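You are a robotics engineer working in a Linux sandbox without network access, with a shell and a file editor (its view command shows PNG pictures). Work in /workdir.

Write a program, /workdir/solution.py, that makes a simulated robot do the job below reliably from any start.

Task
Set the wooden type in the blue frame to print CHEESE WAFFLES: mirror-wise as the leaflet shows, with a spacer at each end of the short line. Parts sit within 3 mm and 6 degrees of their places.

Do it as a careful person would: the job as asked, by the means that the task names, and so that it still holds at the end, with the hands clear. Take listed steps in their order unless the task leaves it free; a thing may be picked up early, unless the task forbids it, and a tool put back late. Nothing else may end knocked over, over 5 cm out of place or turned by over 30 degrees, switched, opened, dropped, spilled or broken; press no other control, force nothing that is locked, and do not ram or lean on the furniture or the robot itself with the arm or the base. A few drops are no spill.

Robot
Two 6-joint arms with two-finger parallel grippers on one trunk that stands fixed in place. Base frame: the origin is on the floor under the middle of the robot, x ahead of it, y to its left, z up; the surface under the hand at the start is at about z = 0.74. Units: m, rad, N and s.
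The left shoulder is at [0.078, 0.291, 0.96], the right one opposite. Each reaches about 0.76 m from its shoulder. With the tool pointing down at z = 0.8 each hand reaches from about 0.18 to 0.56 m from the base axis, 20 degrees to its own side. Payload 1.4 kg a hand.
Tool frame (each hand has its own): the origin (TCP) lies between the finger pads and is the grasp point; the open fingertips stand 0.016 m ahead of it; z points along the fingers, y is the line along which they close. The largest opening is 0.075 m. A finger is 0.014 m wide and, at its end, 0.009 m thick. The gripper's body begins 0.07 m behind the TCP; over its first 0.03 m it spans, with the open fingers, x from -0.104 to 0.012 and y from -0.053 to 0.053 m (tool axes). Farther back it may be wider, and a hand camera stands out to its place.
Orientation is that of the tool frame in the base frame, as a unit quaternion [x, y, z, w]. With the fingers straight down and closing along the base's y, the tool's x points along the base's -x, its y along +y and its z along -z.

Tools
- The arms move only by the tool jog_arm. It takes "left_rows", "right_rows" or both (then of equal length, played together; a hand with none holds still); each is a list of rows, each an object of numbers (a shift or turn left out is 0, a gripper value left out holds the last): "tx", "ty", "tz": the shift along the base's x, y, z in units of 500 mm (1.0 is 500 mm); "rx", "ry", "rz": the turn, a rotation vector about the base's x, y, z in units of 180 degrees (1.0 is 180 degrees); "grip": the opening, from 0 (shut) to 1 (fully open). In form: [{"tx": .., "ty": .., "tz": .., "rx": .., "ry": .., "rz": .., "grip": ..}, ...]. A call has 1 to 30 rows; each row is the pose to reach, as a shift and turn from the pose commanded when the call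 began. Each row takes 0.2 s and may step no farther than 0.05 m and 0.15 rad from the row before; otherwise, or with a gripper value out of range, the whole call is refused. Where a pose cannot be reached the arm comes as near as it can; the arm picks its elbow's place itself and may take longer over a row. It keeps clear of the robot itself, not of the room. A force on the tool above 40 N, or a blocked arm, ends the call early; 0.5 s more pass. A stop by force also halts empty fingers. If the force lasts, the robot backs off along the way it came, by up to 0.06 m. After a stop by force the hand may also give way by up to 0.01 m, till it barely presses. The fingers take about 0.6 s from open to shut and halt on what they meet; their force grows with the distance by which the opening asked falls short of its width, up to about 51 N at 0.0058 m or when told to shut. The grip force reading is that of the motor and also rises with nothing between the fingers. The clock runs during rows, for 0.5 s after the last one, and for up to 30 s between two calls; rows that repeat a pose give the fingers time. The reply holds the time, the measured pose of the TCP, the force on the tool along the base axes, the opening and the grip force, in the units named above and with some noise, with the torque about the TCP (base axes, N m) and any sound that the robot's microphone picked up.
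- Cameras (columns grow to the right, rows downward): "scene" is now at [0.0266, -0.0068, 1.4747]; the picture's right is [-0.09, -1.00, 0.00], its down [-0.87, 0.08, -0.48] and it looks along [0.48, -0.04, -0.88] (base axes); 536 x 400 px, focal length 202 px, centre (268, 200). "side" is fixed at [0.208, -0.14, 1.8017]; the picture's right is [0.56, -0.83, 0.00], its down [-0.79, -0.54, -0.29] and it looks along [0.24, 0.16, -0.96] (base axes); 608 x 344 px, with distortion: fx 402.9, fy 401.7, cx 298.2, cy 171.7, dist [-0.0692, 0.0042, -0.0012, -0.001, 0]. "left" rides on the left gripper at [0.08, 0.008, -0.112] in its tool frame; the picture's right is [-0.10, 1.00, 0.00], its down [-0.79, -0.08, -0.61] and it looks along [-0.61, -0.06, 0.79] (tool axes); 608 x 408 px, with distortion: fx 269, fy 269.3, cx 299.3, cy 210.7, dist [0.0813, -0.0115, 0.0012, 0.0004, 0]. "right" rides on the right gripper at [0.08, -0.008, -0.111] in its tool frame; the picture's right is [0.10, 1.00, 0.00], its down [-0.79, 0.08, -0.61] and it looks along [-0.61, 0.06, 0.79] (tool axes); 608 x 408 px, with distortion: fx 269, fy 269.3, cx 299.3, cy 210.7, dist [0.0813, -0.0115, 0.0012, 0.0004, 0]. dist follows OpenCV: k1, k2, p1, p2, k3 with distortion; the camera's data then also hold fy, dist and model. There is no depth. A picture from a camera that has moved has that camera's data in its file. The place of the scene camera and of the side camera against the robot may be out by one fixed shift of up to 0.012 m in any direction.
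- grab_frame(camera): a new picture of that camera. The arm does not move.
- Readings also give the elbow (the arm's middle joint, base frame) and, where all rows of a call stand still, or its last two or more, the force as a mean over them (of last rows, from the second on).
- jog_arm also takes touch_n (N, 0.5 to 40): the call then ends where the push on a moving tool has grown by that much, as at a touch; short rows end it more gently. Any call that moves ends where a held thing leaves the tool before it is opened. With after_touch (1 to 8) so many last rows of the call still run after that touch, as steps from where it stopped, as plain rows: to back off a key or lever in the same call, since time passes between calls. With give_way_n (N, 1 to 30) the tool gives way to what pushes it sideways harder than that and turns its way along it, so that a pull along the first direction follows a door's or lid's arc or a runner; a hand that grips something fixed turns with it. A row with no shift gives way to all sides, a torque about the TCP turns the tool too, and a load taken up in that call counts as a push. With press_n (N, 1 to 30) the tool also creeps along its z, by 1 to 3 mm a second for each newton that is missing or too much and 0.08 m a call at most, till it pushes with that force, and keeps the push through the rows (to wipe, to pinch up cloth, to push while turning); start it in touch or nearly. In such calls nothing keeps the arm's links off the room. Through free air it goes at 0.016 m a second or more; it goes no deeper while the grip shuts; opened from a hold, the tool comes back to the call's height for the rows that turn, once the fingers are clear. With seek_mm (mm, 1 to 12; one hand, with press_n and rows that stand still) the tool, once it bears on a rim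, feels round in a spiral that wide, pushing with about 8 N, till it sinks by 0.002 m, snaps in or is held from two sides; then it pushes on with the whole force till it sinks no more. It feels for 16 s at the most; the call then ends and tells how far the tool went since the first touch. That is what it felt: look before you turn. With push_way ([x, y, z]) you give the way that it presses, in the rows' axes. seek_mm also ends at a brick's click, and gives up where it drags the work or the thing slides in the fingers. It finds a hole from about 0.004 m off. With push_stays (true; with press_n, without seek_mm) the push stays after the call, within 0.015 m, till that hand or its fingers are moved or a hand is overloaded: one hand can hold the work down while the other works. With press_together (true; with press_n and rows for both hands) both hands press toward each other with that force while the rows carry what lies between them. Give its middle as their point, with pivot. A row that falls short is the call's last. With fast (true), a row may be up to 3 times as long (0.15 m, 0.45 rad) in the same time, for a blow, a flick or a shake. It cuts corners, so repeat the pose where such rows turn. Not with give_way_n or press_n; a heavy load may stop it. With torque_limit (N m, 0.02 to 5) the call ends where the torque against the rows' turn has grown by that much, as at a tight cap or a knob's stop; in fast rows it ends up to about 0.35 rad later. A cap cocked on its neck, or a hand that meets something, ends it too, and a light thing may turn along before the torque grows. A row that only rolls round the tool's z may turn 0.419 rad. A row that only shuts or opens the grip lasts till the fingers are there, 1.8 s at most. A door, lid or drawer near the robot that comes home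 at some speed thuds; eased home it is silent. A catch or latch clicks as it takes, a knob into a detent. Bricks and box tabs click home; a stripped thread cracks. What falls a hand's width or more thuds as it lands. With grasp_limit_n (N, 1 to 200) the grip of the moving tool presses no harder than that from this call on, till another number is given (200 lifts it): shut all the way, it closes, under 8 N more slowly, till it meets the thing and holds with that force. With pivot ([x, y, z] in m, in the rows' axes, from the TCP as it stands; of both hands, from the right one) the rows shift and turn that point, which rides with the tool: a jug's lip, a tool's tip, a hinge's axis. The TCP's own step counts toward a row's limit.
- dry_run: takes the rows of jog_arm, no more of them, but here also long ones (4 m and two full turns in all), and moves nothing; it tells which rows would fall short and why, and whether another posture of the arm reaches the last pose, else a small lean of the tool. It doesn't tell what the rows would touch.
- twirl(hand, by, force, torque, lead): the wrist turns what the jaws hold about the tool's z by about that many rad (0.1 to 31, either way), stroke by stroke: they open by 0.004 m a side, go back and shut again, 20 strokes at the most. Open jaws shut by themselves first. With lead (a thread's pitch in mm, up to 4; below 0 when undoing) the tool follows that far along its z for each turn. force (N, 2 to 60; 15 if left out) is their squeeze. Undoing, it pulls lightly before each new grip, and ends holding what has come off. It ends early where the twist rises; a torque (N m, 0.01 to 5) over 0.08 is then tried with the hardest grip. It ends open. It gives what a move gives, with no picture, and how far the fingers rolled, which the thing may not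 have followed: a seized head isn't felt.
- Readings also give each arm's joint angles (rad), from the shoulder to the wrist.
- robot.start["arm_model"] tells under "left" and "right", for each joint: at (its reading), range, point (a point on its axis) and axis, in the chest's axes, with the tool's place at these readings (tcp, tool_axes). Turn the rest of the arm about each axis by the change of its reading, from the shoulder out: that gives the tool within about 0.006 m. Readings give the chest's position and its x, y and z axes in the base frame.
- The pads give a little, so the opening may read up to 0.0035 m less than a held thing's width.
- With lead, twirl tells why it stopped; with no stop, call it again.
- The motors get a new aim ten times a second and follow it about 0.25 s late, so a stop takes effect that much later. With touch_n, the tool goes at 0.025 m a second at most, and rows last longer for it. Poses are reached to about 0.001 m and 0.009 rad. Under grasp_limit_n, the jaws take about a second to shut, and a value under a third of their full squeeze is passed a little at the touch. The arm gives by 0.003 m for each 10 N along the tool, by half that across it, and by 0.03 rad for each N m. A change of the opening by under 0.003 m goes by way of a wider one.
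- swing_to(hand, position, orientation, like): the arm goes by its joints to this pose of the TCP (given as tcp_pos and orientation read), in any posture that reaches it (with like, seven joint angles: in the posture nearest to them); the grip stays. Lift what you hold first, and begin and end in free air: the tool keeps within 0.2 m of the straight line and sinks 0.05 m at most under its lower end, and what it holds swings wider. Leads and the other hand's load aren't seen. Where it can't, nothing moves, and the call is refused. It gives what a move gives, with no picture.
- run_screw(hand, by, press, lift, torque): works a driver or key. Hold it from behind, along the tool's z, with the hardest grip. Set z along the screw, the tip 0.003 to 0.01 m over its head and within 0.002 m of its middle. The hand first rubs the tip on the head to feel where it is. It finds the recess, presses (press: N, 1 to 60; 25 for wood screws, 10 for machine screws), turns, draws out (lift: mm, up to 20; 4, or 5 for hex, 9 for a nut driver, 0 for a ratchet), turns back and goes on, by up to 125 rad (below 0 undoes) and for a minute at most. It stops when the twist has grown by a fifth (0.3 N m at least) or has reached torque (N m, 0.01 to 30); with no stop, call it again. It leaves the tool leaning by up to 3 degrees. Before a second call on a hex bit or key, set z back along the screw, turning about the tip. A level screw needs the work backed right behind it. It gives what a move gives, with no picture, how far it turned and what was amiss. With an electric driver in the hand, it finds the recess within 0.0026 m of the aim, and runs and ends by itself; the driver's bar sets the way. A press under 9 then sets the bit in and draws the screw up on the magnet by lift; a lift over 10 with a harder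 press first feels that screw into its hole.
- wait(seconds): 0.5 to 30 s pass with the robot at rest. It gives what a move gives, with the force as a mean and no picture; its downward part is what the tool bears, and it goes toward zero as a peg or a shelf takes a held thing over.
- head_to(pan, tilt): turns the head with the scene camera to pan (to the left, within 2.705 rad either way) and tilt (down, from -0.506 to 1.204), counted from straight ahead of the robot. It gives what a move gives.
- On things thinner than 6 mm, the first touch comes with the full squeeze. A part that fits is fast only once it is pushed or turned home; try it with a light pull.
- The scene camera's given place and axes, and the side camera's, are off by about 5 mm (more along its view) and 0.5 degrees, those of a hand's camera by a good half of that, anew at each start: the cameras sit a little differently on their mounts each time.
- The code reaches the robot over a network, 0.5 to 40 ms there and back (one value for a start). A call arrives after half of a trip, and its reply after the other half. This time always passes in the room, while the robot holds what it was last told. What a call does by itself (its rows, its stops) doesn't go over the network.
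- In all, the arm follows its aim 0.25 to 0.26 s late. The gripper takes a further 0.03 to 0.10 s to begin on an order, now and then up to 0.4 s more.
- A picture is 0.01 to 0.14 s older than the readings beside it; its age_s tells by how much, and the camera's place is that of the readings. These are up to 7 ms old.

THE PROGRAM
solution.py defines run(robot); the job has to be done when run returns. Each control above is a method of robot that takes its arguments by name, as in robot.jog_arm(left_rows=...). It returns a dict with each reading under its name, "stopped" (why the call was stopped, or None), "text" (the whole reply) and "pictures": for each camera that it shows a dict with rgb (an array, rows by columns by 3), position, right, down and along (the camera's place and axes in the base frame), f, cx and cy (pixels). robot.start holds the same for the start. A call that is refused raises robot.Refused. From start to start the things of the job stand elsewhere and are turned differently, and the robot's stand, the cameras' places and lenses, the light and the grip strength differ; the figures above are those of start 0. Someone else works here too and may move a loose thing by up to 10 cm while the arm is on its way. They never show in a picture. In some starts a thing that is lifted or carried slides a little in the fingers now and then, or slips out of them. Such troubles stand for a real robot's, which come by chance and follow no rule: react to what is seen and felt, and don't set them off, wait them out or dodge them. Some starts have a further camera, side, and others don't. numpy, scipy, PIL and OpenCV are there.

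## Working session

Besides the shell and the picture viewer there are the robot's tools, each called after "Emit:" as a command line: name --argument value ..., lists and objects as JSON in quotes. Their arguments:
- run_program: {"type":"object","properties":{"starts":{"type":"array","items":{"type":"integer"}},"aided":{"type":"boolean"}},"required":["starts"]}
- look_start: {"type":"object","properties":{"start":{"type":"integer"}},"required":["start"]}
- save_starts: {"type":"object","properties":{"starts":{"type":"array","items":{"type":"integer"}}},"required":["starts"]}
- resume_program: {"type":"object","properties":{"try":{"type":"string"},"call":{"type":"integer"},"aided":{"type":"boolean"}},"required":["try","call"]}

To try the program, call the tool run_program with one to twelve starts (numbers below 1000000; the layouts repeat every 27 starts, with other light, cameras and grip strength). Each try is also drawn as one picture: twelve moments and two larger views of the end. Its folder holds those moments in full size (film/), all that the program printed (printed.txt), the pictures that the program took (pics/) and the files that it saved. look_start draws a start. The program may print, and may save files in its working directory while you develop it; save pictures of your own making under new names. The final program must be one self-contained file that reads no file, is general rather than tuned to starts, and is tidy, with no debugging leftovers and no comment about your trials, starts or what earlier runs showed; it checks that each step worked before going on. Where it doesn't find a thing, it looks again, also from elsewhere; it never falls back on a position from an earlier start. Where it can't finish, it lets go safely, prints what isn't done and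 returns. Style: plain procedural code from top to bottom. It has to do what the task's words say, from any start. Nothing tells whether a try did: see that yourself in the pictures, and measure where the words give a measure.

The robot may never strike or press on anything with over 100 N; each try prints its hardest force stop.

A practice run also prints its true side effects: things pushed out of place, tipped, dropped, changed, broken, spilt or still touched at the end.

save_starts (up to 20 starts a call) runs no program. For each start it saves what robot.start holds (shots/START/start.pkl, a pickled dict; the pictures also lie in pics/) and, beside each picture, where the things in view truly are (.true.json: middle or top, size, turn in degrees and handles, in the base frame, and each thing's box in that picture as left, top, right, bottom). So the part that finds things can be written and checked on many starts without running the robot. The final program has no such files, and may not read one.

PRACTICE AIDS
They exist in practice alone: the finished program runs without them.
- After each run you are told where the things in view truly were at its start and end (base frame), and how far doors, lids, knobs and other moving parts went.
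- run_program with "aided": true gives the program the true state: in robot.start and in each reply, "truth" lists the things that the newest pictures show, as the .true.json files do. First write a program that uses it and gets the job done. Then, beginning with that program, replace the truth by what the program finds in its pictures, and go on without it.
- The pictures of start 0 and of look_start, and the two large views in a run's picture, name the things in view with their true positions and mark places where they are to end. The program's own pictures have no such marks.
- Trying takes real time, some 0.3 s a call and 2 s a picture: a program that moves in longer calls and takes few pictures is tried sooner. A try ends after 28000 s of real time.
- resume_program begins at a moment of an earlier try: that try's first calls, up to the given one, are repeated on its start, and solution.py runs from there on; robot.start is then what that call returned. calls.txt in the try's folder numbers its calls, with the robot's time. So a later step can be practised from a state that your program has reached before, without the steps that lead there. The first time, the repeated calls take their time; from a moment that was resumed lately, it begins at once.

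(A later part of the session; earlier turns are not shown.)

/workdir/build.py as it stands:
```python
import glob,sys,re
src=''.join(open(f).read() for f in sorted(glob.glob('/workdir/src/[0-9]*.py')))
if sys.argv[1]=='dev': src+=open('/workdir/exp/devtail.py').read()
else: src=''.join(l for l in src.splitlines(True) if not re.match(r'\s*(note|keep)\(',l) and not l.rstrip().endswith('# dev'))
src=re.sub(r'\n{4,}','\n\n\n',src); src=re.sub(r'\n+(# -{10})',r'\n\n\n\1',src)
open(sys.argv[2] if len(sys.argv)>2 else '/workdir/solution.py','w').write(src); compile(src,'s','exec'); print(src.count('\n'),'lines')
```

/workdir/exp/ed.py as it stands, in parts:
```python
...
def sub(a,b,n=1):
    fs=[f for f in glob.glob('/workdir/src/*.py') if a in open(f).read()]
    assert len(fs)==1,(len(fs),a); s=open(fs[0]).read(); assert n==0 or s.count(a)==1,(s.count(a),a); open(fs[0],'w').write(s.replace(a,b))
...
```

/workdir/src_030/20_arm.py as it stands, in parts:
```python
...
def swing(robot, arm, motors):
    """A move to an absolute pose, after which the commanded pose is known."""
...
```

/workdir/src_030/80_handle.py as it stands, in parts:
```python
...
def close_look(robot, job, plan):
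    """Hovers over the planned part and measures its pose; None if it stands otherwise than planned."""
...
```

```bash
cd /workdir && cat src/80_handle.py src/90_run.py
```

```text
# ---------------------------------------------------------------- picking up and putting down

def through(arm, poses, pace):
    """Link angles along straight lines from the first of these poses through the others."""
    return [q for a, b in zip(poses, poses[1:]) for q in straight(arm, a, b, pace)]


def settle(robot, arm, pose, tolerance, tries):
    """Moves on till the joints' readings put the tool at a pose."""
    for _ in range(tries):
        miss = step(pose, tool_pose(arm))
        note("   settle", (miss * 1e3).round(1))
        if np.abs(miss[:3]).max() < tolerance:
            break
        if not go_straight(robot, arm, pose):
            return False
    return True


def rise(robot, arm, height):
    return go_straight(robot, arm, shift(0, 0, height) @ tool_pose(arm))


def holding(arm):
    return arm["gap"] > 0.006 and arm["squeeze"] > 12


def forget(job, part):
    job["parts"] = [other for other in job["parts"] if other is not part]


def find_again(robot, job, pose):
    search(robot, job, pose[:2, 3], (0.12, 0.12), 2)


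def widest_opening(job, grip, pose, own):
    """As much more opening than a grip needs as the things around the part leave room for."""
    for more in (0.010, 0.005):
        opening = min(grip["opening"] + more, FULL_GAP)
        if crowding(job, (pose @ grip["tool"])[None], opening, own)[0] == 0:
            return opening
    return grip["opening"]


def lookout(job, arm, grip, pose):
    """Where to look at a part from: just over it. A hand that lies flat is rolled so that its camera comes up."""
    hover = pose @ grip["hover"]
    if not grip["flat"]:
        return held_off(hover)
    poses = held_off(hover @ shift(-OFFSET, 0, 0) @ turn(2, (0, -0.8, 0.8, -1.25, 1.25)) @ shift(OFFSET, 0, 0))
    costs = strain(job, arm, poses) + crowding(dict(job, parts=[]), poses, FULL_GAP, None) + (3, 1, 1, 0, 0)
    return poses[costs.argmin()]


def stays_put(robot, job, arm, pose):
    """Looks at a spacer again from one side: a gleam that only looks like one does not keep its place."""
    right = (tool_pose(arm) @ arm["mount"])[:3, 0] * (0.03, 0.03, 0)
    asides = np.array([shift(*way * right + (0, 0, 0.005)) @ tool_pose(arm) for way in (1, -1)])
    costs = strain(job, arm, asides)
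    if costs.min() == np.inf or not go_straight(robot, arm, asides[costs.argmin()]):
        return costs.min() == np.inf
    again = pinpoint(look(robot, job, arm), "_", pose)
    return again is not None and apart(again, pose) < 0.005


def close_look(robot, job, plan):
    """Hovers over the planned part and measures its pose; None if it stands otherwise than planned."""
    arm, grip, part, pose = plan["arm"], plan["grip"], plan["part"], plan["pose"]
    if not go(robot, job, arm, lookout(job, arm, grip, pose), widest_opening(job, grip, pose, part)):
        job["failed"].append((arm["side"], pose @ grip["tool"]))
        return None
    pic = look(robot, job, arm)
    forget(job, part)
    others = notice(job, pic, pose[:2, 3])
    seen = pinpoint(pic, part["kind"], pose)
    keep("fit", pic=pic, kind=part["kind"], guess=pose, fit=None if seen is None else dict(pose=seen), arm=arm, job=job, stage="hover")
    if seen is None or part["kind"] == "_" and not stays_put(robot, job, arm, levelled(seen, pose[2, 3])):
        note("not seen", part["kind"], pose[:3, 3])
        if not any(other["kind"] == part["kind"] and apart(other["pose"], pose) < 0.11 and other["doubt"] < 1
                   for other in others):
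            find_again(robot, job, pose)
        return None
    job["parts"] = [other for other in job["parts"] if apart(other["pose"], seen) > 0.016]
    part.update(pose=levelled(seen, pose[2, 3]), score=1.3)
    job["parts"].append(part)
    if apart(seen, pose) > 0.015 or seen[:3, 0] @ pose[:3, 0] < np.cos(0.25):
        return None
    return seen if np.isfinite(grip_cost(job, arm, grip, part["pose"][None], part)[0]) else None


def too_high(arm, pose):
    return tool_pose(arm)[2, 3] - pose[2, 3]


def reach_round(robot, arm, tool, opening):
    """Lines the open fingers up just over a part and lowers them; False if something stops them early."""
    over = shift(0, 0, 0.017) @ tool
    if not (go_straight(robot, arm, over, opening, pace=0.012) and settle(robot, arm, over, 0.003, 2)):
        return False
    lead = arm["lead"].copy()
    down = (go_straight(robot, arm, tool, pace=0.008) and too_high(arm, tool) < 0.009
            and settle(robot, arm, tool, 0.002, 5))
    if too_high(arm, tool) > 0.002:
        # The fingers rest on something, which tells nothing about the joints' friction.
        arm["lead"] = lead
    return down


def feel_floor(robot, job, arm, grip, pose, part):
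    """A spacer is too plain for its height to be seen well. Where they have room, the open fingers feel for
    the floor beside it, and its pose is moved along the line of sight to stand on that floor."""
    lows = np.array([shift(0, 0, -0.0055 * k) @ pose @ grip["tool"] for k in range(6)])
    opening = widest_opening(job, grip, shift(0, 0, -0.011) @ pose, part)
    note("  feel", crowding(job, lows[2:3], opening, part)[0], strain(job, arm, lows[3:4])[0])
    if (grip["flat"] or crowding(job, lows[2:3], opening, part)[0] > 0.5 or strain(job, arm, lows[3:4])[0] == np.inf
            or not reach_round(robot, arm, lows[0], opening)):
        return pose
    for above, low in zip(lows, lows[1:]):
        if not follow(robot, arm, through(arm, [above, low], 0.006), touching=True) or too_high(arm, low) > 0.006:
            break
        note("   low", (step(low, tool_pose(arm)) * 1e3).round(1))
    error = undersides(tool_pose(arm), opening)[:, 2].min() - pose[2, 3]
    note("  FLOOR", round(error * 1e3, 1), (step(low, tool_pose(arm)) * 1e3).round(1))
    rise(robot, arm, 0.015)
    sight = apply(pose, (0, 0, SPACER[2])) - (lookout(job, arm, grip, pose) @ arm["mount"])[:3, 3]
    return shift(*sight * error / sight[2]) @ pose if abs(error) < 0.008 else pose


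def close_on(robot, arm, grip, pose, opening, leeway):
    """Shuts the fingers on a part. Where they end too high on it, they come down again less wide, and
    then a little to either side, with the arm no longer relaxed."""
    tool, narrow = pose @ grip["tool"], grip["opening"] - 0.006
    for again, (aside, gap) in enumerate(((0, opening), (0, narrow), (0.0025, narrow), (-0.0025, narrow))):
        if reach_round(robot, arm, tool @ shift(0, aside, 0), gap) and too_high(arm, tool) < leeway:
            shut = ((again or relax(robot, arm)) and jog(robot, arm, STILL, 0, grasp_limit_n=SQUEEZE)
                    and jog(robot, arm, STILL * 2))
            if shut and too_high(arm, tool) < leeway:
                return True
            note("  REOPEN", shut)
            set_gap(robot, arm, max(grip["opening"], arm["gap"] + 0.006))
            if not shut:
                regain(robot, arm)
        note("  blocked", (step(tool, tool_pose(arm)) * 1e3).round(1))
        if too_high(arm, tool) > 0.03 or not rise(robot, arm, 0.01):
            break
    return False


def pick(robot, job, plan):
    """Takes up the planned part and returns its pose in the tool's axes, or None."""
    arm, grip, part = plan["arm"], plan["grip"], plan["part"]
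    pose = close_look(robot, job, plan)
    if pose is None or grip["flat"] and not go_straight(robot, arm, held_off(pose @ grip["hover"])):
        return None
    if part["kind"] == "_":
        pose = feel_floor(robot, job, arm, grip, pose, part)
    opening = widest_opening(job, grip, pose, part)
    # A spacer is low, and slips from a shallow grip; but beside a tray's wall the fingers get no deeper.
    free_spacer = part["kind"] == "_" and crowding(job, (pose @ grip["tool"])[None], opening, part)[0] < 1
    shut = close_on(robot, arm, grip, pose, opening, 0.004 if free_spacer else 0.0075)
    note("  gripped", arm["gap"] * 1e3, (step(pose @ grip["tool"], tool_pose(arm)) * 1e3).round(1))
    square = -0.0026 < arm["gap"] - grip["width"] < 0
    aslant = 0 <= arm["gap"] - grip["width"] < grip["opening"] - grip["width"] - SPARE_GAP + 0.002
    if not (shut and holding(arm) and (square or aslant and not plan["direct"])):
        note("BADGRIP")
        if shut and not holding(arm):
            # The fingers may have passed over its top, so it is looked for lower down next time.
            part.update(pose=shift(0, 0, -0.005) @ part["pose"], doubt=part["doubt"] + 0.3)
        if shut:
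            set_gap(robot, arm, max(arm["gap"] + SPARE_GAP, grip["opening"]))
        if go_straight(robot, arm, held_off(pose @ grip["hover"])):
            regain(robot, arm)
        return None
    held = inv(tool_pose(arm)) @ pose
    forget(job, part)
    lifted = shift(0, 0, CARRY - pose[2, 3]) @ tool_pose(arm) @ shift(0, 0, -0.015 * grip["flat"])
    go_straight(robot, arm, held_off(lifted))
    return squared(held, grip["axis"]) if square else held


def put_down(robot, job, arm, place, held, origin):
    """Stands the held part on a free spot, turned so that it can be taken to its place from there."""
    grip = carrying(held, arm["gap"])
    for _ in range(4):
        pose = best_stopover(job, arm, grip, None, origin, *stopovers(job, place, None))[1]
        tool = pose @ grip["tool"]
        if go(robot, job, arm, shift(0, 0, CARRY - pose[2, 3]) @ tool) and holding(arm):
            notice(job, hide(look(robot, job, arm), place["kind"], tool_pose(arm) @ held), pose[:2, 3])
            if all(apart(part["pose"], pose) > 0.04 or part["doubt"] > 1 for part in job["parts"]):
                break
        else:
            job["failed"].append((arm["side"], tool))
        if not holding(arm):
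            return False
    go_straight(robot, arm, shift(0, 0, -0.002) @ tool, touching=True, pace=0.01)
    note("  put", (step(tool, tool_pose(arm)) * 1e3).round(1), pose[:3, 3])
    job["parts"].append(dict(kind=place["kind"], pose=levelled(tool_pose(arm) @ held, pose[2, 3]), score=1, doubt=0))
    relax(robot, arm)
    set_gap(robot, arm, grip["opening"])
    rise(robot, arm, 0.05)
    return True


# ---------------------------------------------------------------- setting

def locate_frame(job, pic, guess, spread=0.004):
    """The frame's pose in a picture, with the type that is already set masked out."""
    for place in job["places"]:
        if place["filled"]:
            pic = hide(pic, place["kind"], guess @ place["pose"])
    fit = fit_frame(pic, guess, np.multiply(spread, (1, 1, 0.5, 2.5, 2.5, 5)), (16, 10, 6, 4, 3), 45)
    return fit and pic["pose"] @ fit["pose"]


def view_frame(robot, job, arm):
    """Looks at the whole frame from above; returns the picture and the frame's pose in it, or None."""
    aims = job["frame"][:3, 3] + plane((-0.08, -0.04, 0), arm["side"] * np.array((0, 0.04, 0.08)), 0).reshape(-1, 3)
    poses, seen = vantages(robot, job, arm, aims, apply(job["frame"], OUTER_EDGES[::8, :3]), 0.035)
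    eyes = apply(inv(job["frame"]), (poses @ arm["mount"])[:, :3, 3])
    merit = seen.mean(1) - np.linalg.norm((eyes - (0, 0, 0.2)) * (0.7, 1.5, 1), axis=1)
    for pose in poses[np.argsort(-merit - 0.05 * job["dice"].random(len(poses)))[:3]]:
        if go(robot, job, arm, pose, None if holding(arm) else FULL_GAP):
            pic = look(robot, job, arm)
            frame = locate_frame(job, pic, job["frame"])
            if frame is None:
                frame = locate_frame(job, pic, match_frame(pic, job["frame"], 0.12, 0.8)[1], 0.008)
            if frame is not None:
                job["frame"] = levelled(frame, RIM)
                return pic, frame
    return None


def letter_match(pic, pose, kind):
    """How well a block's letter shows near the place that its pose gives, and how far off it is."""
    span = np.arange(-27, 28) / 1000
    view = sample(pic["rgb"][..., 0].copy(), project(pic, apply(pose, plane(span, span, SHAPES[kind]["height"]))))
    pairs = (view, INK_FILTERS[list(GLYPHS).index(kind), 0]), (view, FACE[0]), (view**2, FACE[0])
    ink, mean, square = (cv2.matchTemplate(image, np.float32(weights.reshape(37, 37)), cv2.TM_CCORR)
                         for image, weights in pairs)
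    scores = ink / np.sqrt(np.maximum(square - mean**2, 0) + 60)
    scores = cv2.resize(scores, None, fx=5, fy=5, interpolation=cv2.INTER_LANCZOS4)
    row, column = np.unravel_index(scores.argmax(), scores.shape)
    return scores.max(), (column - 47) * 0.0002, (row - 47) * 0.0002


def standing_off(pic, frame, place):
    """How far across its slot the top of a place's part stands from the middle; None if a picture does
    not show the right part at that place."""
    kind, pose = place["kind"], frame @ place["pose"]
    if kind == "_":
        fit = fit_part(pic, kind, pose, (0.002, 0.003, 0.0007, 0.1, 0.005, 0.02), (2, 1.2, 0.6, 0, 0, 0))
        x, y, _ = apply(inv(pose) @ fit["pose"], (0, 0, SPACER[2])) if fit else (1, 1, 1)
        score = metal_share(pic, apply(pose, SPACER_FACE + (x, 0, 0))[None])[0] - 0.1
    else:
        score, x, y = letter_match(pic, pose, kind)
    note("  in place", kind, round(score, 2), round(x * 1e3, 1), round(y * 1e3, 1))
    return y if score > 0.75 and -0.0085 < x < 0.0035 and abs(y) < 0.003 else None


def enter(robot, arm, place, frame, held, wall, inset):
    """Dips one edge of the held part into the slot, slides it to the wall, rights the part, lowers it and
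    packs it up to its neighbour, pressing lightly on what guides it. If it does not go in, it is lifted clear."""
    aims = [tool_pose(arm)]

    def aim(x, y, z, lean, along=0.0, to_wall=0.0, down=0.0):
        force = frame[:3, :3] @ (along, wall * to_wall, -down)
        return pushing(arm, leaning(frame, place, wall, x, y, z, lean) @ inv(held), force)

    def press(*further):
        """Moves on through further aims, and returns where the part's lowest edge has got to."""
        aims[:] = aims[-1:] + list(further)
        if not (follow(robot, arm, through(arm, aims, 0.004), touching=True) and holding(arm)):
            return np.full(3, np.nan)
        x, y, z = apply(inv(frame @ place["pose"]) @ tool_pose(arm) @ held, (0, wall * BLOCK[1] / 2, 0))
        note("   edge", round(x * 1e3, 1), round((wall * y - SLOT_HALF[1]) * 1e3, 1), round((z - SLOT_DEPTH) * 1e3, 1))
        return np.array((x, wall * y - SLOT_HALF[1], z - SLOT_DEPTH))

    x, guide = (0.001, 0.7) if place["last"] else (-0.005, 0)
    edge = press(aim(-ASIDE, -inset, 0.004, LEAN), aim(x, -inset, 0.004, LEAN), aim(x, -inset, 0.004, LEAN, 2 * guide))
    if edge[2] < 0.02:
        edge = press(aim(x, -inset, -0.009, LEAN, guide), aim(x, -inset, -0.009, LEAN, guide, 0, 1.5))
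    dipped = edge[2]
    if dipped < 0.002:
        edge = press(aim(x, 0, dipped - 0.001, LEAN, guide, 1.8, 1.3))
        if edge[1] < 0.004:
            edge = press(aim(x, 0.001, dipped - 0.002, 0, guide, 1.6, 1.3))
        if edge[1] < 0.005:
            edge = press(aim(x, 0, -0.012, 0, guide, 0.3, 2.5))
        _, y, floor = edge
        if y < 0.005 and floor < min(dipped + 0.0015, -0.003):
            edge = press(aim(x, y, floor, 0, guide, 0, 0.8), aim(0.001, y, floor, 0, 2, 0, 0.8))
            if edge[2] < 0.01:
                edge = press(aim(edge[0], y, floor, 0, 0.5, 0, 2))
            if edge[2] < floor + 0.002:
                return True
    if edge[2] < 0.03:
        aims[:], x, y = [tool_pose(arm)], edge[0] - 0.002, min(edge[1], 0)
        press(aim(x, y, edge[2] + 0.004, 0), aim(x, y, 0.02, 0))
    return False


def insert(robot, job, arm, place, held):
    """Takes the held part to its place, sets it in, lets go of it and draws back; False if it is not in."""
    for inset in (0.004, 0.0055, 0.003):
        cost, wall = entry_cost(job, arm, place, inv(held))
        over, near, down = (leaning(job["frame"], place, wall, x, -inset, z, LEAN) @ inv(held)
                            for x, z in ((-ASIDE, CARRY - RIM), (-ASIDE, 0.02), (0, -0.004)))
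        job["failed"].append((arm["side"], down))
        if not (np.isfinite(cost) and holding(arm) and go(robot, job, arm, over) and go_straight(robot, arm, near)):
            continue
        pic, part = look(robot, job, arm), tool_pose(arm) @ held
        fit = fit_part(pic, place["kind"], part, (0.002, 0.0005, 0.002, 0.02, 0.06, 0.04))  # dev
        note("  held", fit and round(fit["explained"], 2), fit and (untwist(inv(part) @ fit["pose"]) * 1e3).round(1))
        frame = locate_frame(job, hide(pic, place["kind"], part), job["frame"])
        note("  frame", None if frame is None else (untwist(inv(job["frame"]) @ frame) * 1e3).round(1))
        keep("fit", pic=pic, kind=place["kind"], guess=part, fit=fit, arm=arm, job=job, frame=job["frame"] if frame is None else frame, stage="held", place=place)
        if frame is None:
            before = job["frame"]
            if not (rise(robot, arm, 0.03) and view_frame(robot, job, arm) and apart(before, job["frame"]) < 0.005
                    and go(robot, job, arm, over) and go_straight(robot, arm, near)):
                continue
            frame = before
        job["frame"] = levelled(frame, RIM)
        entered = enter(robot, arm, place, frame, held, wall, inset)
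        keep("in", entered=entered, wall=wall, kind=place["kind"], place=place)
        if entered and relax(robot, arm):
            set_gap(robot, arm, BLOCK[1] + SPARE_GAP)
            tool = tool_pose(arm)
            follow(robot, arm, through(arm, [tool, shift(0, 0, 0.028) @ tool, over], 0.012))
            return True
        note("  NOT IN")
    return False


def seated(robot, job, arm, place):
    """Whether the part just set shows in its place from close by."""
    pic = look(robot, job, arm)
    frame = locate_frame(job, hide(pic, place["kind"], job["frame"] @ place["pose"]), job["frame"])
    keep("fit", pic=pic, kind=place["kind"], guess=job["frame"] @ place["pose"], fit=None, arm=arm, job=job, frame=job["frame"] if frame is None else frame, stage="seated", place=place)
    return frame is not None and standing_off(pic, frame, place) is not None


def tamp(robot, job, arm, place, off):
    """Presses with the shut fingers on the raised side of a part that is wedged at a slant in its slot."""
    to_end = 0.003 * np.sign(place["pose"][0, 3]) * (place["kind"] == "_")
    top = job["frame"] @ place["pose"] @ shift(to_end, -0.004 * np.sign(off), SHAPES[place["kind"]]["height"])
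    stances = list(itertools.product(np.arange(8) * np.pi / 4, (0, -0.15, -0.3, -0.45, 0.15, 0.3)))
    tools = np.array([top @ pointing_down(*stance) @ shift(0, 0, -TIP) for stance in stances])
    costs = np.maximum(strain(job, arm, tools), strain(job, arm, shift(0, 0, 0.035) @ tools)) + np.abs(stances)[:, 1]
    tool = tools[costs.argmin()]
    high, over = shift(0, 0, 0.035) @ tool, shift(0, 0, 0.01) @ tool
    if (costs.min() < np.inf and go(robot, job, arm, high, 0) and go_straight(robot, arm, over)
            and settle(robot, arm, over, 0.002, 3)):
        aims = [over, shift(0, 0, -0.003) @ tool, pushing(arm, tool, (0, 0, -4.5))]
        follow(robot, arm, through(arm, aims, 0.004), touching=True)
        note("  tamped", place["kind"], (step(tool, tool_pose(arm)) * 1e3).round(1))
        relax(robot, arm)
        go_straight(robot, arm, high)


def proof(robot, job):
    """Looks the set type over, presses down what stands at a slant, and returns the places that are not right."""
    arm = next(arm for arm in job["arms"] if arm["side"] * job["frame"][1, 3] >= 0)
    places = [place for place in job["places"] if place["filled"]]
    faulty, seen = np.ones(len(places), bool), False
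    for last in (False, False, False, True):
        view = view_frame(robot, job, arm) if faulty.any() else None
        if view is None:
            continue
        offs = np.array([standing_off(*view, place) for place in places], float)
        offs -= np.median(offs[np.isfinite(offs)]) if np.isfinite(offs).sum() > 4 else 0
        note("PROOF", (offs * 1e3).round(1))
        faulty, seen = faulty & ~(np.abs(offs) < (0.0015 if last else 0.001)), True
        for index in np.flatnonzero(faulty & np.isfinite(offs) & (not last)):
            tamp(robot, job, arm, places[index], offs[index])
    return [places[index] for index in np.flatnonzero(faulty & seen)]


def take_out(robot, job, place):
    """Grips whatever stands askew at a place, and stands it on the table again."""
    place["filled"] = False
    _, arm, grip = min(setting_grips(job, place), key=lambda way: way[0])
    pose, opening = job["frame"] @ place["pose"] @ shift(-0.003, 0, 0.001), grip["opening"] + 0.011
    note("TAKE OUT", place["name"])
    shut = go(robot, job, arm, pose @ grip["hover"], opening) and close_on(robot, arm, grip, pose, opening, 0.008)
    held = inv(tool_pose(arm)) @ pose
    rise(robot, arm, 0.045)
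    if not (shut and holding(arm) and put_down(robot, job, arm, place, held, pose)):
        find_again(robot, job, tool_pose(arm))


def clear(robot, job, faulty):
    """Empties each line from its end back to the last part that sits right."""
    for place in job["places"][::-1]:
        if place["filled"] and any(other["line"] == place["line"] and other["index"] <= place["index"]
                                   for other in faulty):
            take_out(robot, job, place)
            faulty = proof(robot, job)


def fill(robot, job, place):
    """Fetches a fitting part and sets it in a place, trying other ways where one fails. True if it shows there."""
    for _ in range(7):
        plan = choose(job, place)
        if plan is None:
            survey(robot, job, 0.1)
            plan = choose(job, place)
        if plan is None:
            break
        arm = plan["arm"]
        note("PLAN", place["kind"], arm["name"], plan["direct"], plan["cost"], np.degrees(np.arcsin(plan["grip"]["tool"][2, :2])).round(), plan["grip"]["cost"], plan["pose"][:2, 3])
        held = pick(robot, job, plan)
        if held is None:
            job["failed"].append((arm["side"], plan["pose"] @ plan["grip"]["tool"]))
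        elif plan["direct"] and insert(robot, job, arm, place, held):
            place["filled"] = True
            return seated(robot, job, arm, place)
        elif not (holding(arm) and put_down(robot, job, arm, place, held, plan["part"]["pose"])):
            note("DROPPED")
            find_again(robot, job, tool_pose(arm))
        if held is not None and plan["direct"]:
            break
    return False


def set_lines(robot, job):
    """Fills the places in their order. After any trouble, and at the end, the type is looked over and what
    does not sit right is set anew; a line that keeps giving trouble waits for the other one. Returns the
    places that are not right."""
    faulty, troubles = [], {text: 0 for text, _ in LINES}
    for _ in range(14):
        clear(robot, job, faulty)
        for place in sorted(job["places"], key=lambda place: troubles[place["line"]] // 3):
            if not place["filled"]:
                if not fill(robot, job, place):
                    note("TROUBLE")
                    troubles[place["line"]] += 1
                    break
                job["failed"] = []
        faulty = proof(robot, job)
        unset = [place for place in job["places"] if not place["filled"]]
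        if not faulty + unset:
            break
    return faulty + unset


# ---------------------------------------------------------------- the job

def run(robot):
    arms = [make_arm(robot, "left", 1), make_arm(robot, "right", -1)]
    job = dict(arms=arms, parts=[], places=make_places(), failed=[], dice=np.random.default_rng(0))
    for arm, other in zip(arms, arms[::-1]):
        swing(robot, arm, PARKED)
        arm.update(parked=True, other=other)
    if not any(see_room(robot, job, pan) for pan in (0, 0.3, -0.3)):
        print("Nothing is set: the frame and the leaflet were not found.")
        return
    if not any(calibrate(robot, job) for _ in range(2)):
        print("Nothing is set: the hands' cameras could not make out the frame.")
        return
    survey(robot, job)
    faulty = set_lines(robot, job)
    for arm in arms:
        park(robot, job, arm)
    if faulty:
        print("Not set, or not seen to sit right:", ", ".join(place["name"] for place in faulty))
    else:
        print("Both lines are set.")
```

```bash
cd /workdir/exp && cat z44.py z45.py evs.sh devtail.py; cat ed.py
```

```text
from dv import *
np.set_printoptions(precision=0,suppress=True,linewidth=220,legacy='1.25')
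R=[]
for d in sorted(sum([glob.glob(f'../runs/{r}_*') for r in sys.argv[1:]],[])):
    D=load(os.path.basename(d)); M={m['call']:m for m in moves(D)}; gripped={1:False,-1:False}; since={1:0,-1:0}
    for c,(n,k,r) in enumerate(D['log'],1):
        m=M.get(c)
        if m is None: continue
        s=m['side']
        if 'grasp_limit_n' in k and c+1 in M and M[c+1]['gap']>.006: gripped[s]=True
        z=forward(s,m['q1'])[2,3]
        if z>0.80 and len(m['cmd'])>4 and m['q1'][1]>-0.6:
            way=np.sign(m['cmd'][-1]-m['cmd'][max(0,len(m['cmd'])-5)]); big=(np.abs(m['q1']-m['q0'])>.03)&(way==np.sign(m['q1']-m['q0']))
            held=r[('left' if s>0 else 'right')+'_grasp_force']>12
            R.append((gripped[s],held,s,*m['q1'],*(m['cmd'][-1]-m['q1']),*(way*big),len(m['cmd']),D['start_no']))
R=np.array(R,float); np.save('z44.npy',R)
for g,h in ((0,0),(1,0),(1,1)):
  print('gripped',g,'holding',h)
  for lo,hi in ((25,40),(40,47),(47,55),(55,65),(65,80),(80,100),(100,125),(125,180)):
    S=(R[:,0]==g)&(R[:,1]==h)&(np.degrees(R[:,5])>=lo)&(np.degrees(R[:,5])<hi); t=''
    for j in (1,2,3):
        for w in (-1,1):
            v=R[S&(R[:,15+j]==w),9+j]*1e3
            t+=' | %4d %4.0f %3.0f'%(len(v),np.median(v),np.std(v)) if len(v) else ' |              '
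    print('%3d %3d'%(lo,hi),t)
from dv import *
np.set_printoptions(precision=1,suppress=True,linewidth=220,legacy='1.25')
R=np.load('z44.npy'); q=R[:,3:9]; res=R[:,9:15]*1e3; way=R[:,15:21]; side=R[:,2]
def Jinv(s,q,tool):
    T=forward(s,q); out=[]
    for k in range(6):
        e=np.zeros(6); e[k]=1e-5
        if tool: P=T@twist(e)
        else:
            P=twist(np.r_[0,0,0,e[3:]])@T; P[:,:3,3]=T[:,:3,3]+e[:3]
        out.append((inverse(s,P)-inverse(s,T))/1e-5)
    return np.stack(out,-1)
JT=np.zeros((len(R),6,6)); JB=JT.copy()
for s in (1,-1):
    S=side==s; JT[S]=Jinv(s,q[S],1); JB[S]=Jinv(s,q[S],0)
up=q[:,1]; fore=up+q[:,2]-BEND; dip=up+q[:,2]+q[:,3]
def design(S,extra):
    A=[];b=[];ids=[]
    for j in range(6):
        U=S&(way[:,j]!=0); n=U.sum(); X=np.zeros((n,6*5)); w=way[U,j]
        X[:,5*j]=1; X[:,5*j+1]=w; X[:,5*j+2]=w*np.abs(np.sin([0*up,up,fore,dip,0*up,0*up][j][U])); X[:,5*j+3]=np.sin([0*up,up,fore,dip,0*up,0*up][j][U])
        X[:,5*j+4]=w*np.sin(fore[U])*(j==1)
        A.append(np.hstack([X]+[E[U,j] for E in extra])); b.append(res[U,j]); ids.append(np.c_[np.full(n,j),np.flatnonzero(U)])
    return np.vstack(A),np.concatenate(b),np.vstack(ids)
for nm,S in (('before',R[:,0]==0),('after',(R[:,0]==1))):
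    S=S&(q[:,2]<2.2)
    for en,ex in (('none',[]),('tool',[JT]),('base',[JB]),('both',[JT,JB])):
        A,b,ids=design(S,ex); w=np.ones(len(b))
        for it in range(4):
            x=np.linalg.solve((A.T*w)@A+1e-2*np.eye(A.shape[1]),(A.T*w)@b); e=b-A@x; w=1/(1+(e/15)**2)
        st=q[ids[:,1],2]<1.1
        print(nm,en,'std',np.array([e[ids[:,0]==j].std() for j in range(6)]),'stretched',np.array([e[(ids[:,0]==j)&st].std() for j in (1,2,3)]),x[30:])
    if nm=='after':
        A,b,ids=design(S,[]); x=np.linalg.solve(A.T@A+1e-2*np.eye(30),A.T@b); e=b-A@x
        for run in np.unique(R[:,-1])[-14:]:
            for s in (1,-1):
                U=(R[ids[:,1],-1]==run)&(side[ids[:,1]]==s)
                if U.sum()<60: continue
                B=JB[ids[U,1],ids[U,0]][:,:3]; y=np.linalg.lstsq(B,e[U],rcond=None)[0]
                print(int(run),s,U.sum(),y,'%.1f -> %.1f'%(e[U].std(),(e[U]-B@y).std()))
S=(R[:,0]==0)&(q[:,2]<2.2); A,b,ids=design(S,[]); x=np.linalg.solve(A.T@A+1e-2*np.eye(30),A.T@b); print(x.reshape(6,5))
for run,s in ((552,1),(585,1),(561,-1)):
    S=(R[:,-1]==run)&(side==s)&(q[:,2]<2.2); A,b,ids=design(S,[]); e=b-A@x; print(run)
    for i in np.flatnonzero(S):
        U=(ids[:,1]==i); v=np.full(6,np.nan); v[ids[U,0]]=e[U]
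        if np.isfinite(v[1:4]).all():
            T=forward(s,q[i]); d=step(forward(s,q[i]-np.nan_to_num(v)/1e3),T)*1e3
            print('  ',int(R[i,0]),int(R[i,1]),'el %3.0f roll %4.0f'%(np.degrees(q[i,2]),np.degrees(q[i,5])),v,'true aim off',d[:3])
#!/bin/bash
for r in /workdir/runs/$1_*; do echo "$(basename $r): $(grep -E 'BADGRIP|NOT IN|TROUBLE|DROPPED|TAKE OUT|tamped|not seen|blocked|STOPPED|REFUSED|SHORT|frame None' $r/notes.txt | sed -E 's/^\[([0-9]+) [0-9]+s\] +/\1:/; s/\[.*//; s/\(row.*//' | tr '\n' ';' | cut -c1-420)"; done


# ---- development harness
import copy as _copy, pickle as _pickle, time as _time, os as _os, traceback as _tb
np.set_printoptions(precision=4, suppress=True, linewidth=220, legacy='1.25')
_LOG, _KEPT, _CLOCK = [], [], [0, 0.0]
_NOTES = open('notes.txt', 'w')
def note(*a):
    print(f"[{_CLOCK[0]} {_CLOCK[1]:.0f}s]", *[round(float(x), 4) if isinstance(x, (float, np.floating)) else x for x in a], flush=True, file=_NOTES)
def keep(tag, **k):
    if 'pic' in k: k['pic'] = {a: b for a, b in k['pic'].items() if a not in ('rgb', 'free')}
    if 'job' in k: k['job'] = {a: b for a, b in k['job'].items() if a not in ('ground', 'off_trays', 'arms', 'dice')}
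    _KEPT.append(dict(_copy.deepcopy(k), tag=tag, call=_CLOCK[0]))
class _Rec:
    def __init__(s, r): s.r = r; s.start = r.start; s.Refused = r.Refused
    def __getattr__(s, n):
        def f(**k):
            _CLOCK[0] += 1
            try: out = getattr(s.r, n)(**k)
            except s.Refused as e:
                _LOG.append((n, k, str(e))); note('REFUSED', n, e); raise
            _CLOCK[1] = out.get('time_s', _CLOCK[1])
            _LOG.append((n, k, dict({a: b for a, b in out.items() if a != 'text'}, pictures={c: {a: b for a, b in p.items() if a != 'rgb'} for c, p in out.get('pictures', {}).items()})))
            if out.get('stopped'): note('STOPPED', n, out['stopped'])
            return out
        return f
_run = run
def run(robot):
    t = _time.process_time()
    try: _run(_Rec(robot))
    finally:
        note('cpu', _time.process_time() - t)
        if not _os.environ.get('REPLAY'): _pickle.dump(dict(start=robot.start, log=_LOG, kept=_KEPT), open('log.pkl', 'wb'))
import glob
def sub(a,b,n=1):
    fs=[f for f in glob.glob('/workdir/src/*.py') if a in open(f).read()]
    assert len(fs)==1,(len(fs),a); s=open(fs[0]).read(); assert n==0 or s.count(a)==1,(s.count(a),a); open(fs[0],'w').write(s.replace(a,b))
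def redefine(name,text):
    import re
    for f in glob.glob('/workdir/src/*.py'):
        s=open(f).read(); m=re.search(r'^def '+name+r'\(.*?\n(?=\n\n|\Z)',s,re.S|re.M)
        if m:
            rest=s[m.end():]
            open(f,'w').write(s[:m.start()]+(text.strip('\n')+'\n'+rest if text else rest.lstrip('\n'))); return
    raise KeyError(name)
```

```bash
cd /workdir && PYTHONPATH=exp python3 - <<'E'
from ed import *
sub('''    arm, grip, part = plan["arm"], plan["grip"], plan["part"]
    pose = close_look(robot, job, plan)
''','''    arm, grip, part = plan["arm"], plan["grip"], plan["part"]
    # Rows are relative, so their small errors add up; an absolute move clears them.
    swing(robot, arm, arm["motors"])
    pose = close_look(robot, job, plan)
''')
E
python3 build.py dev
```

```text
1777 lines
```

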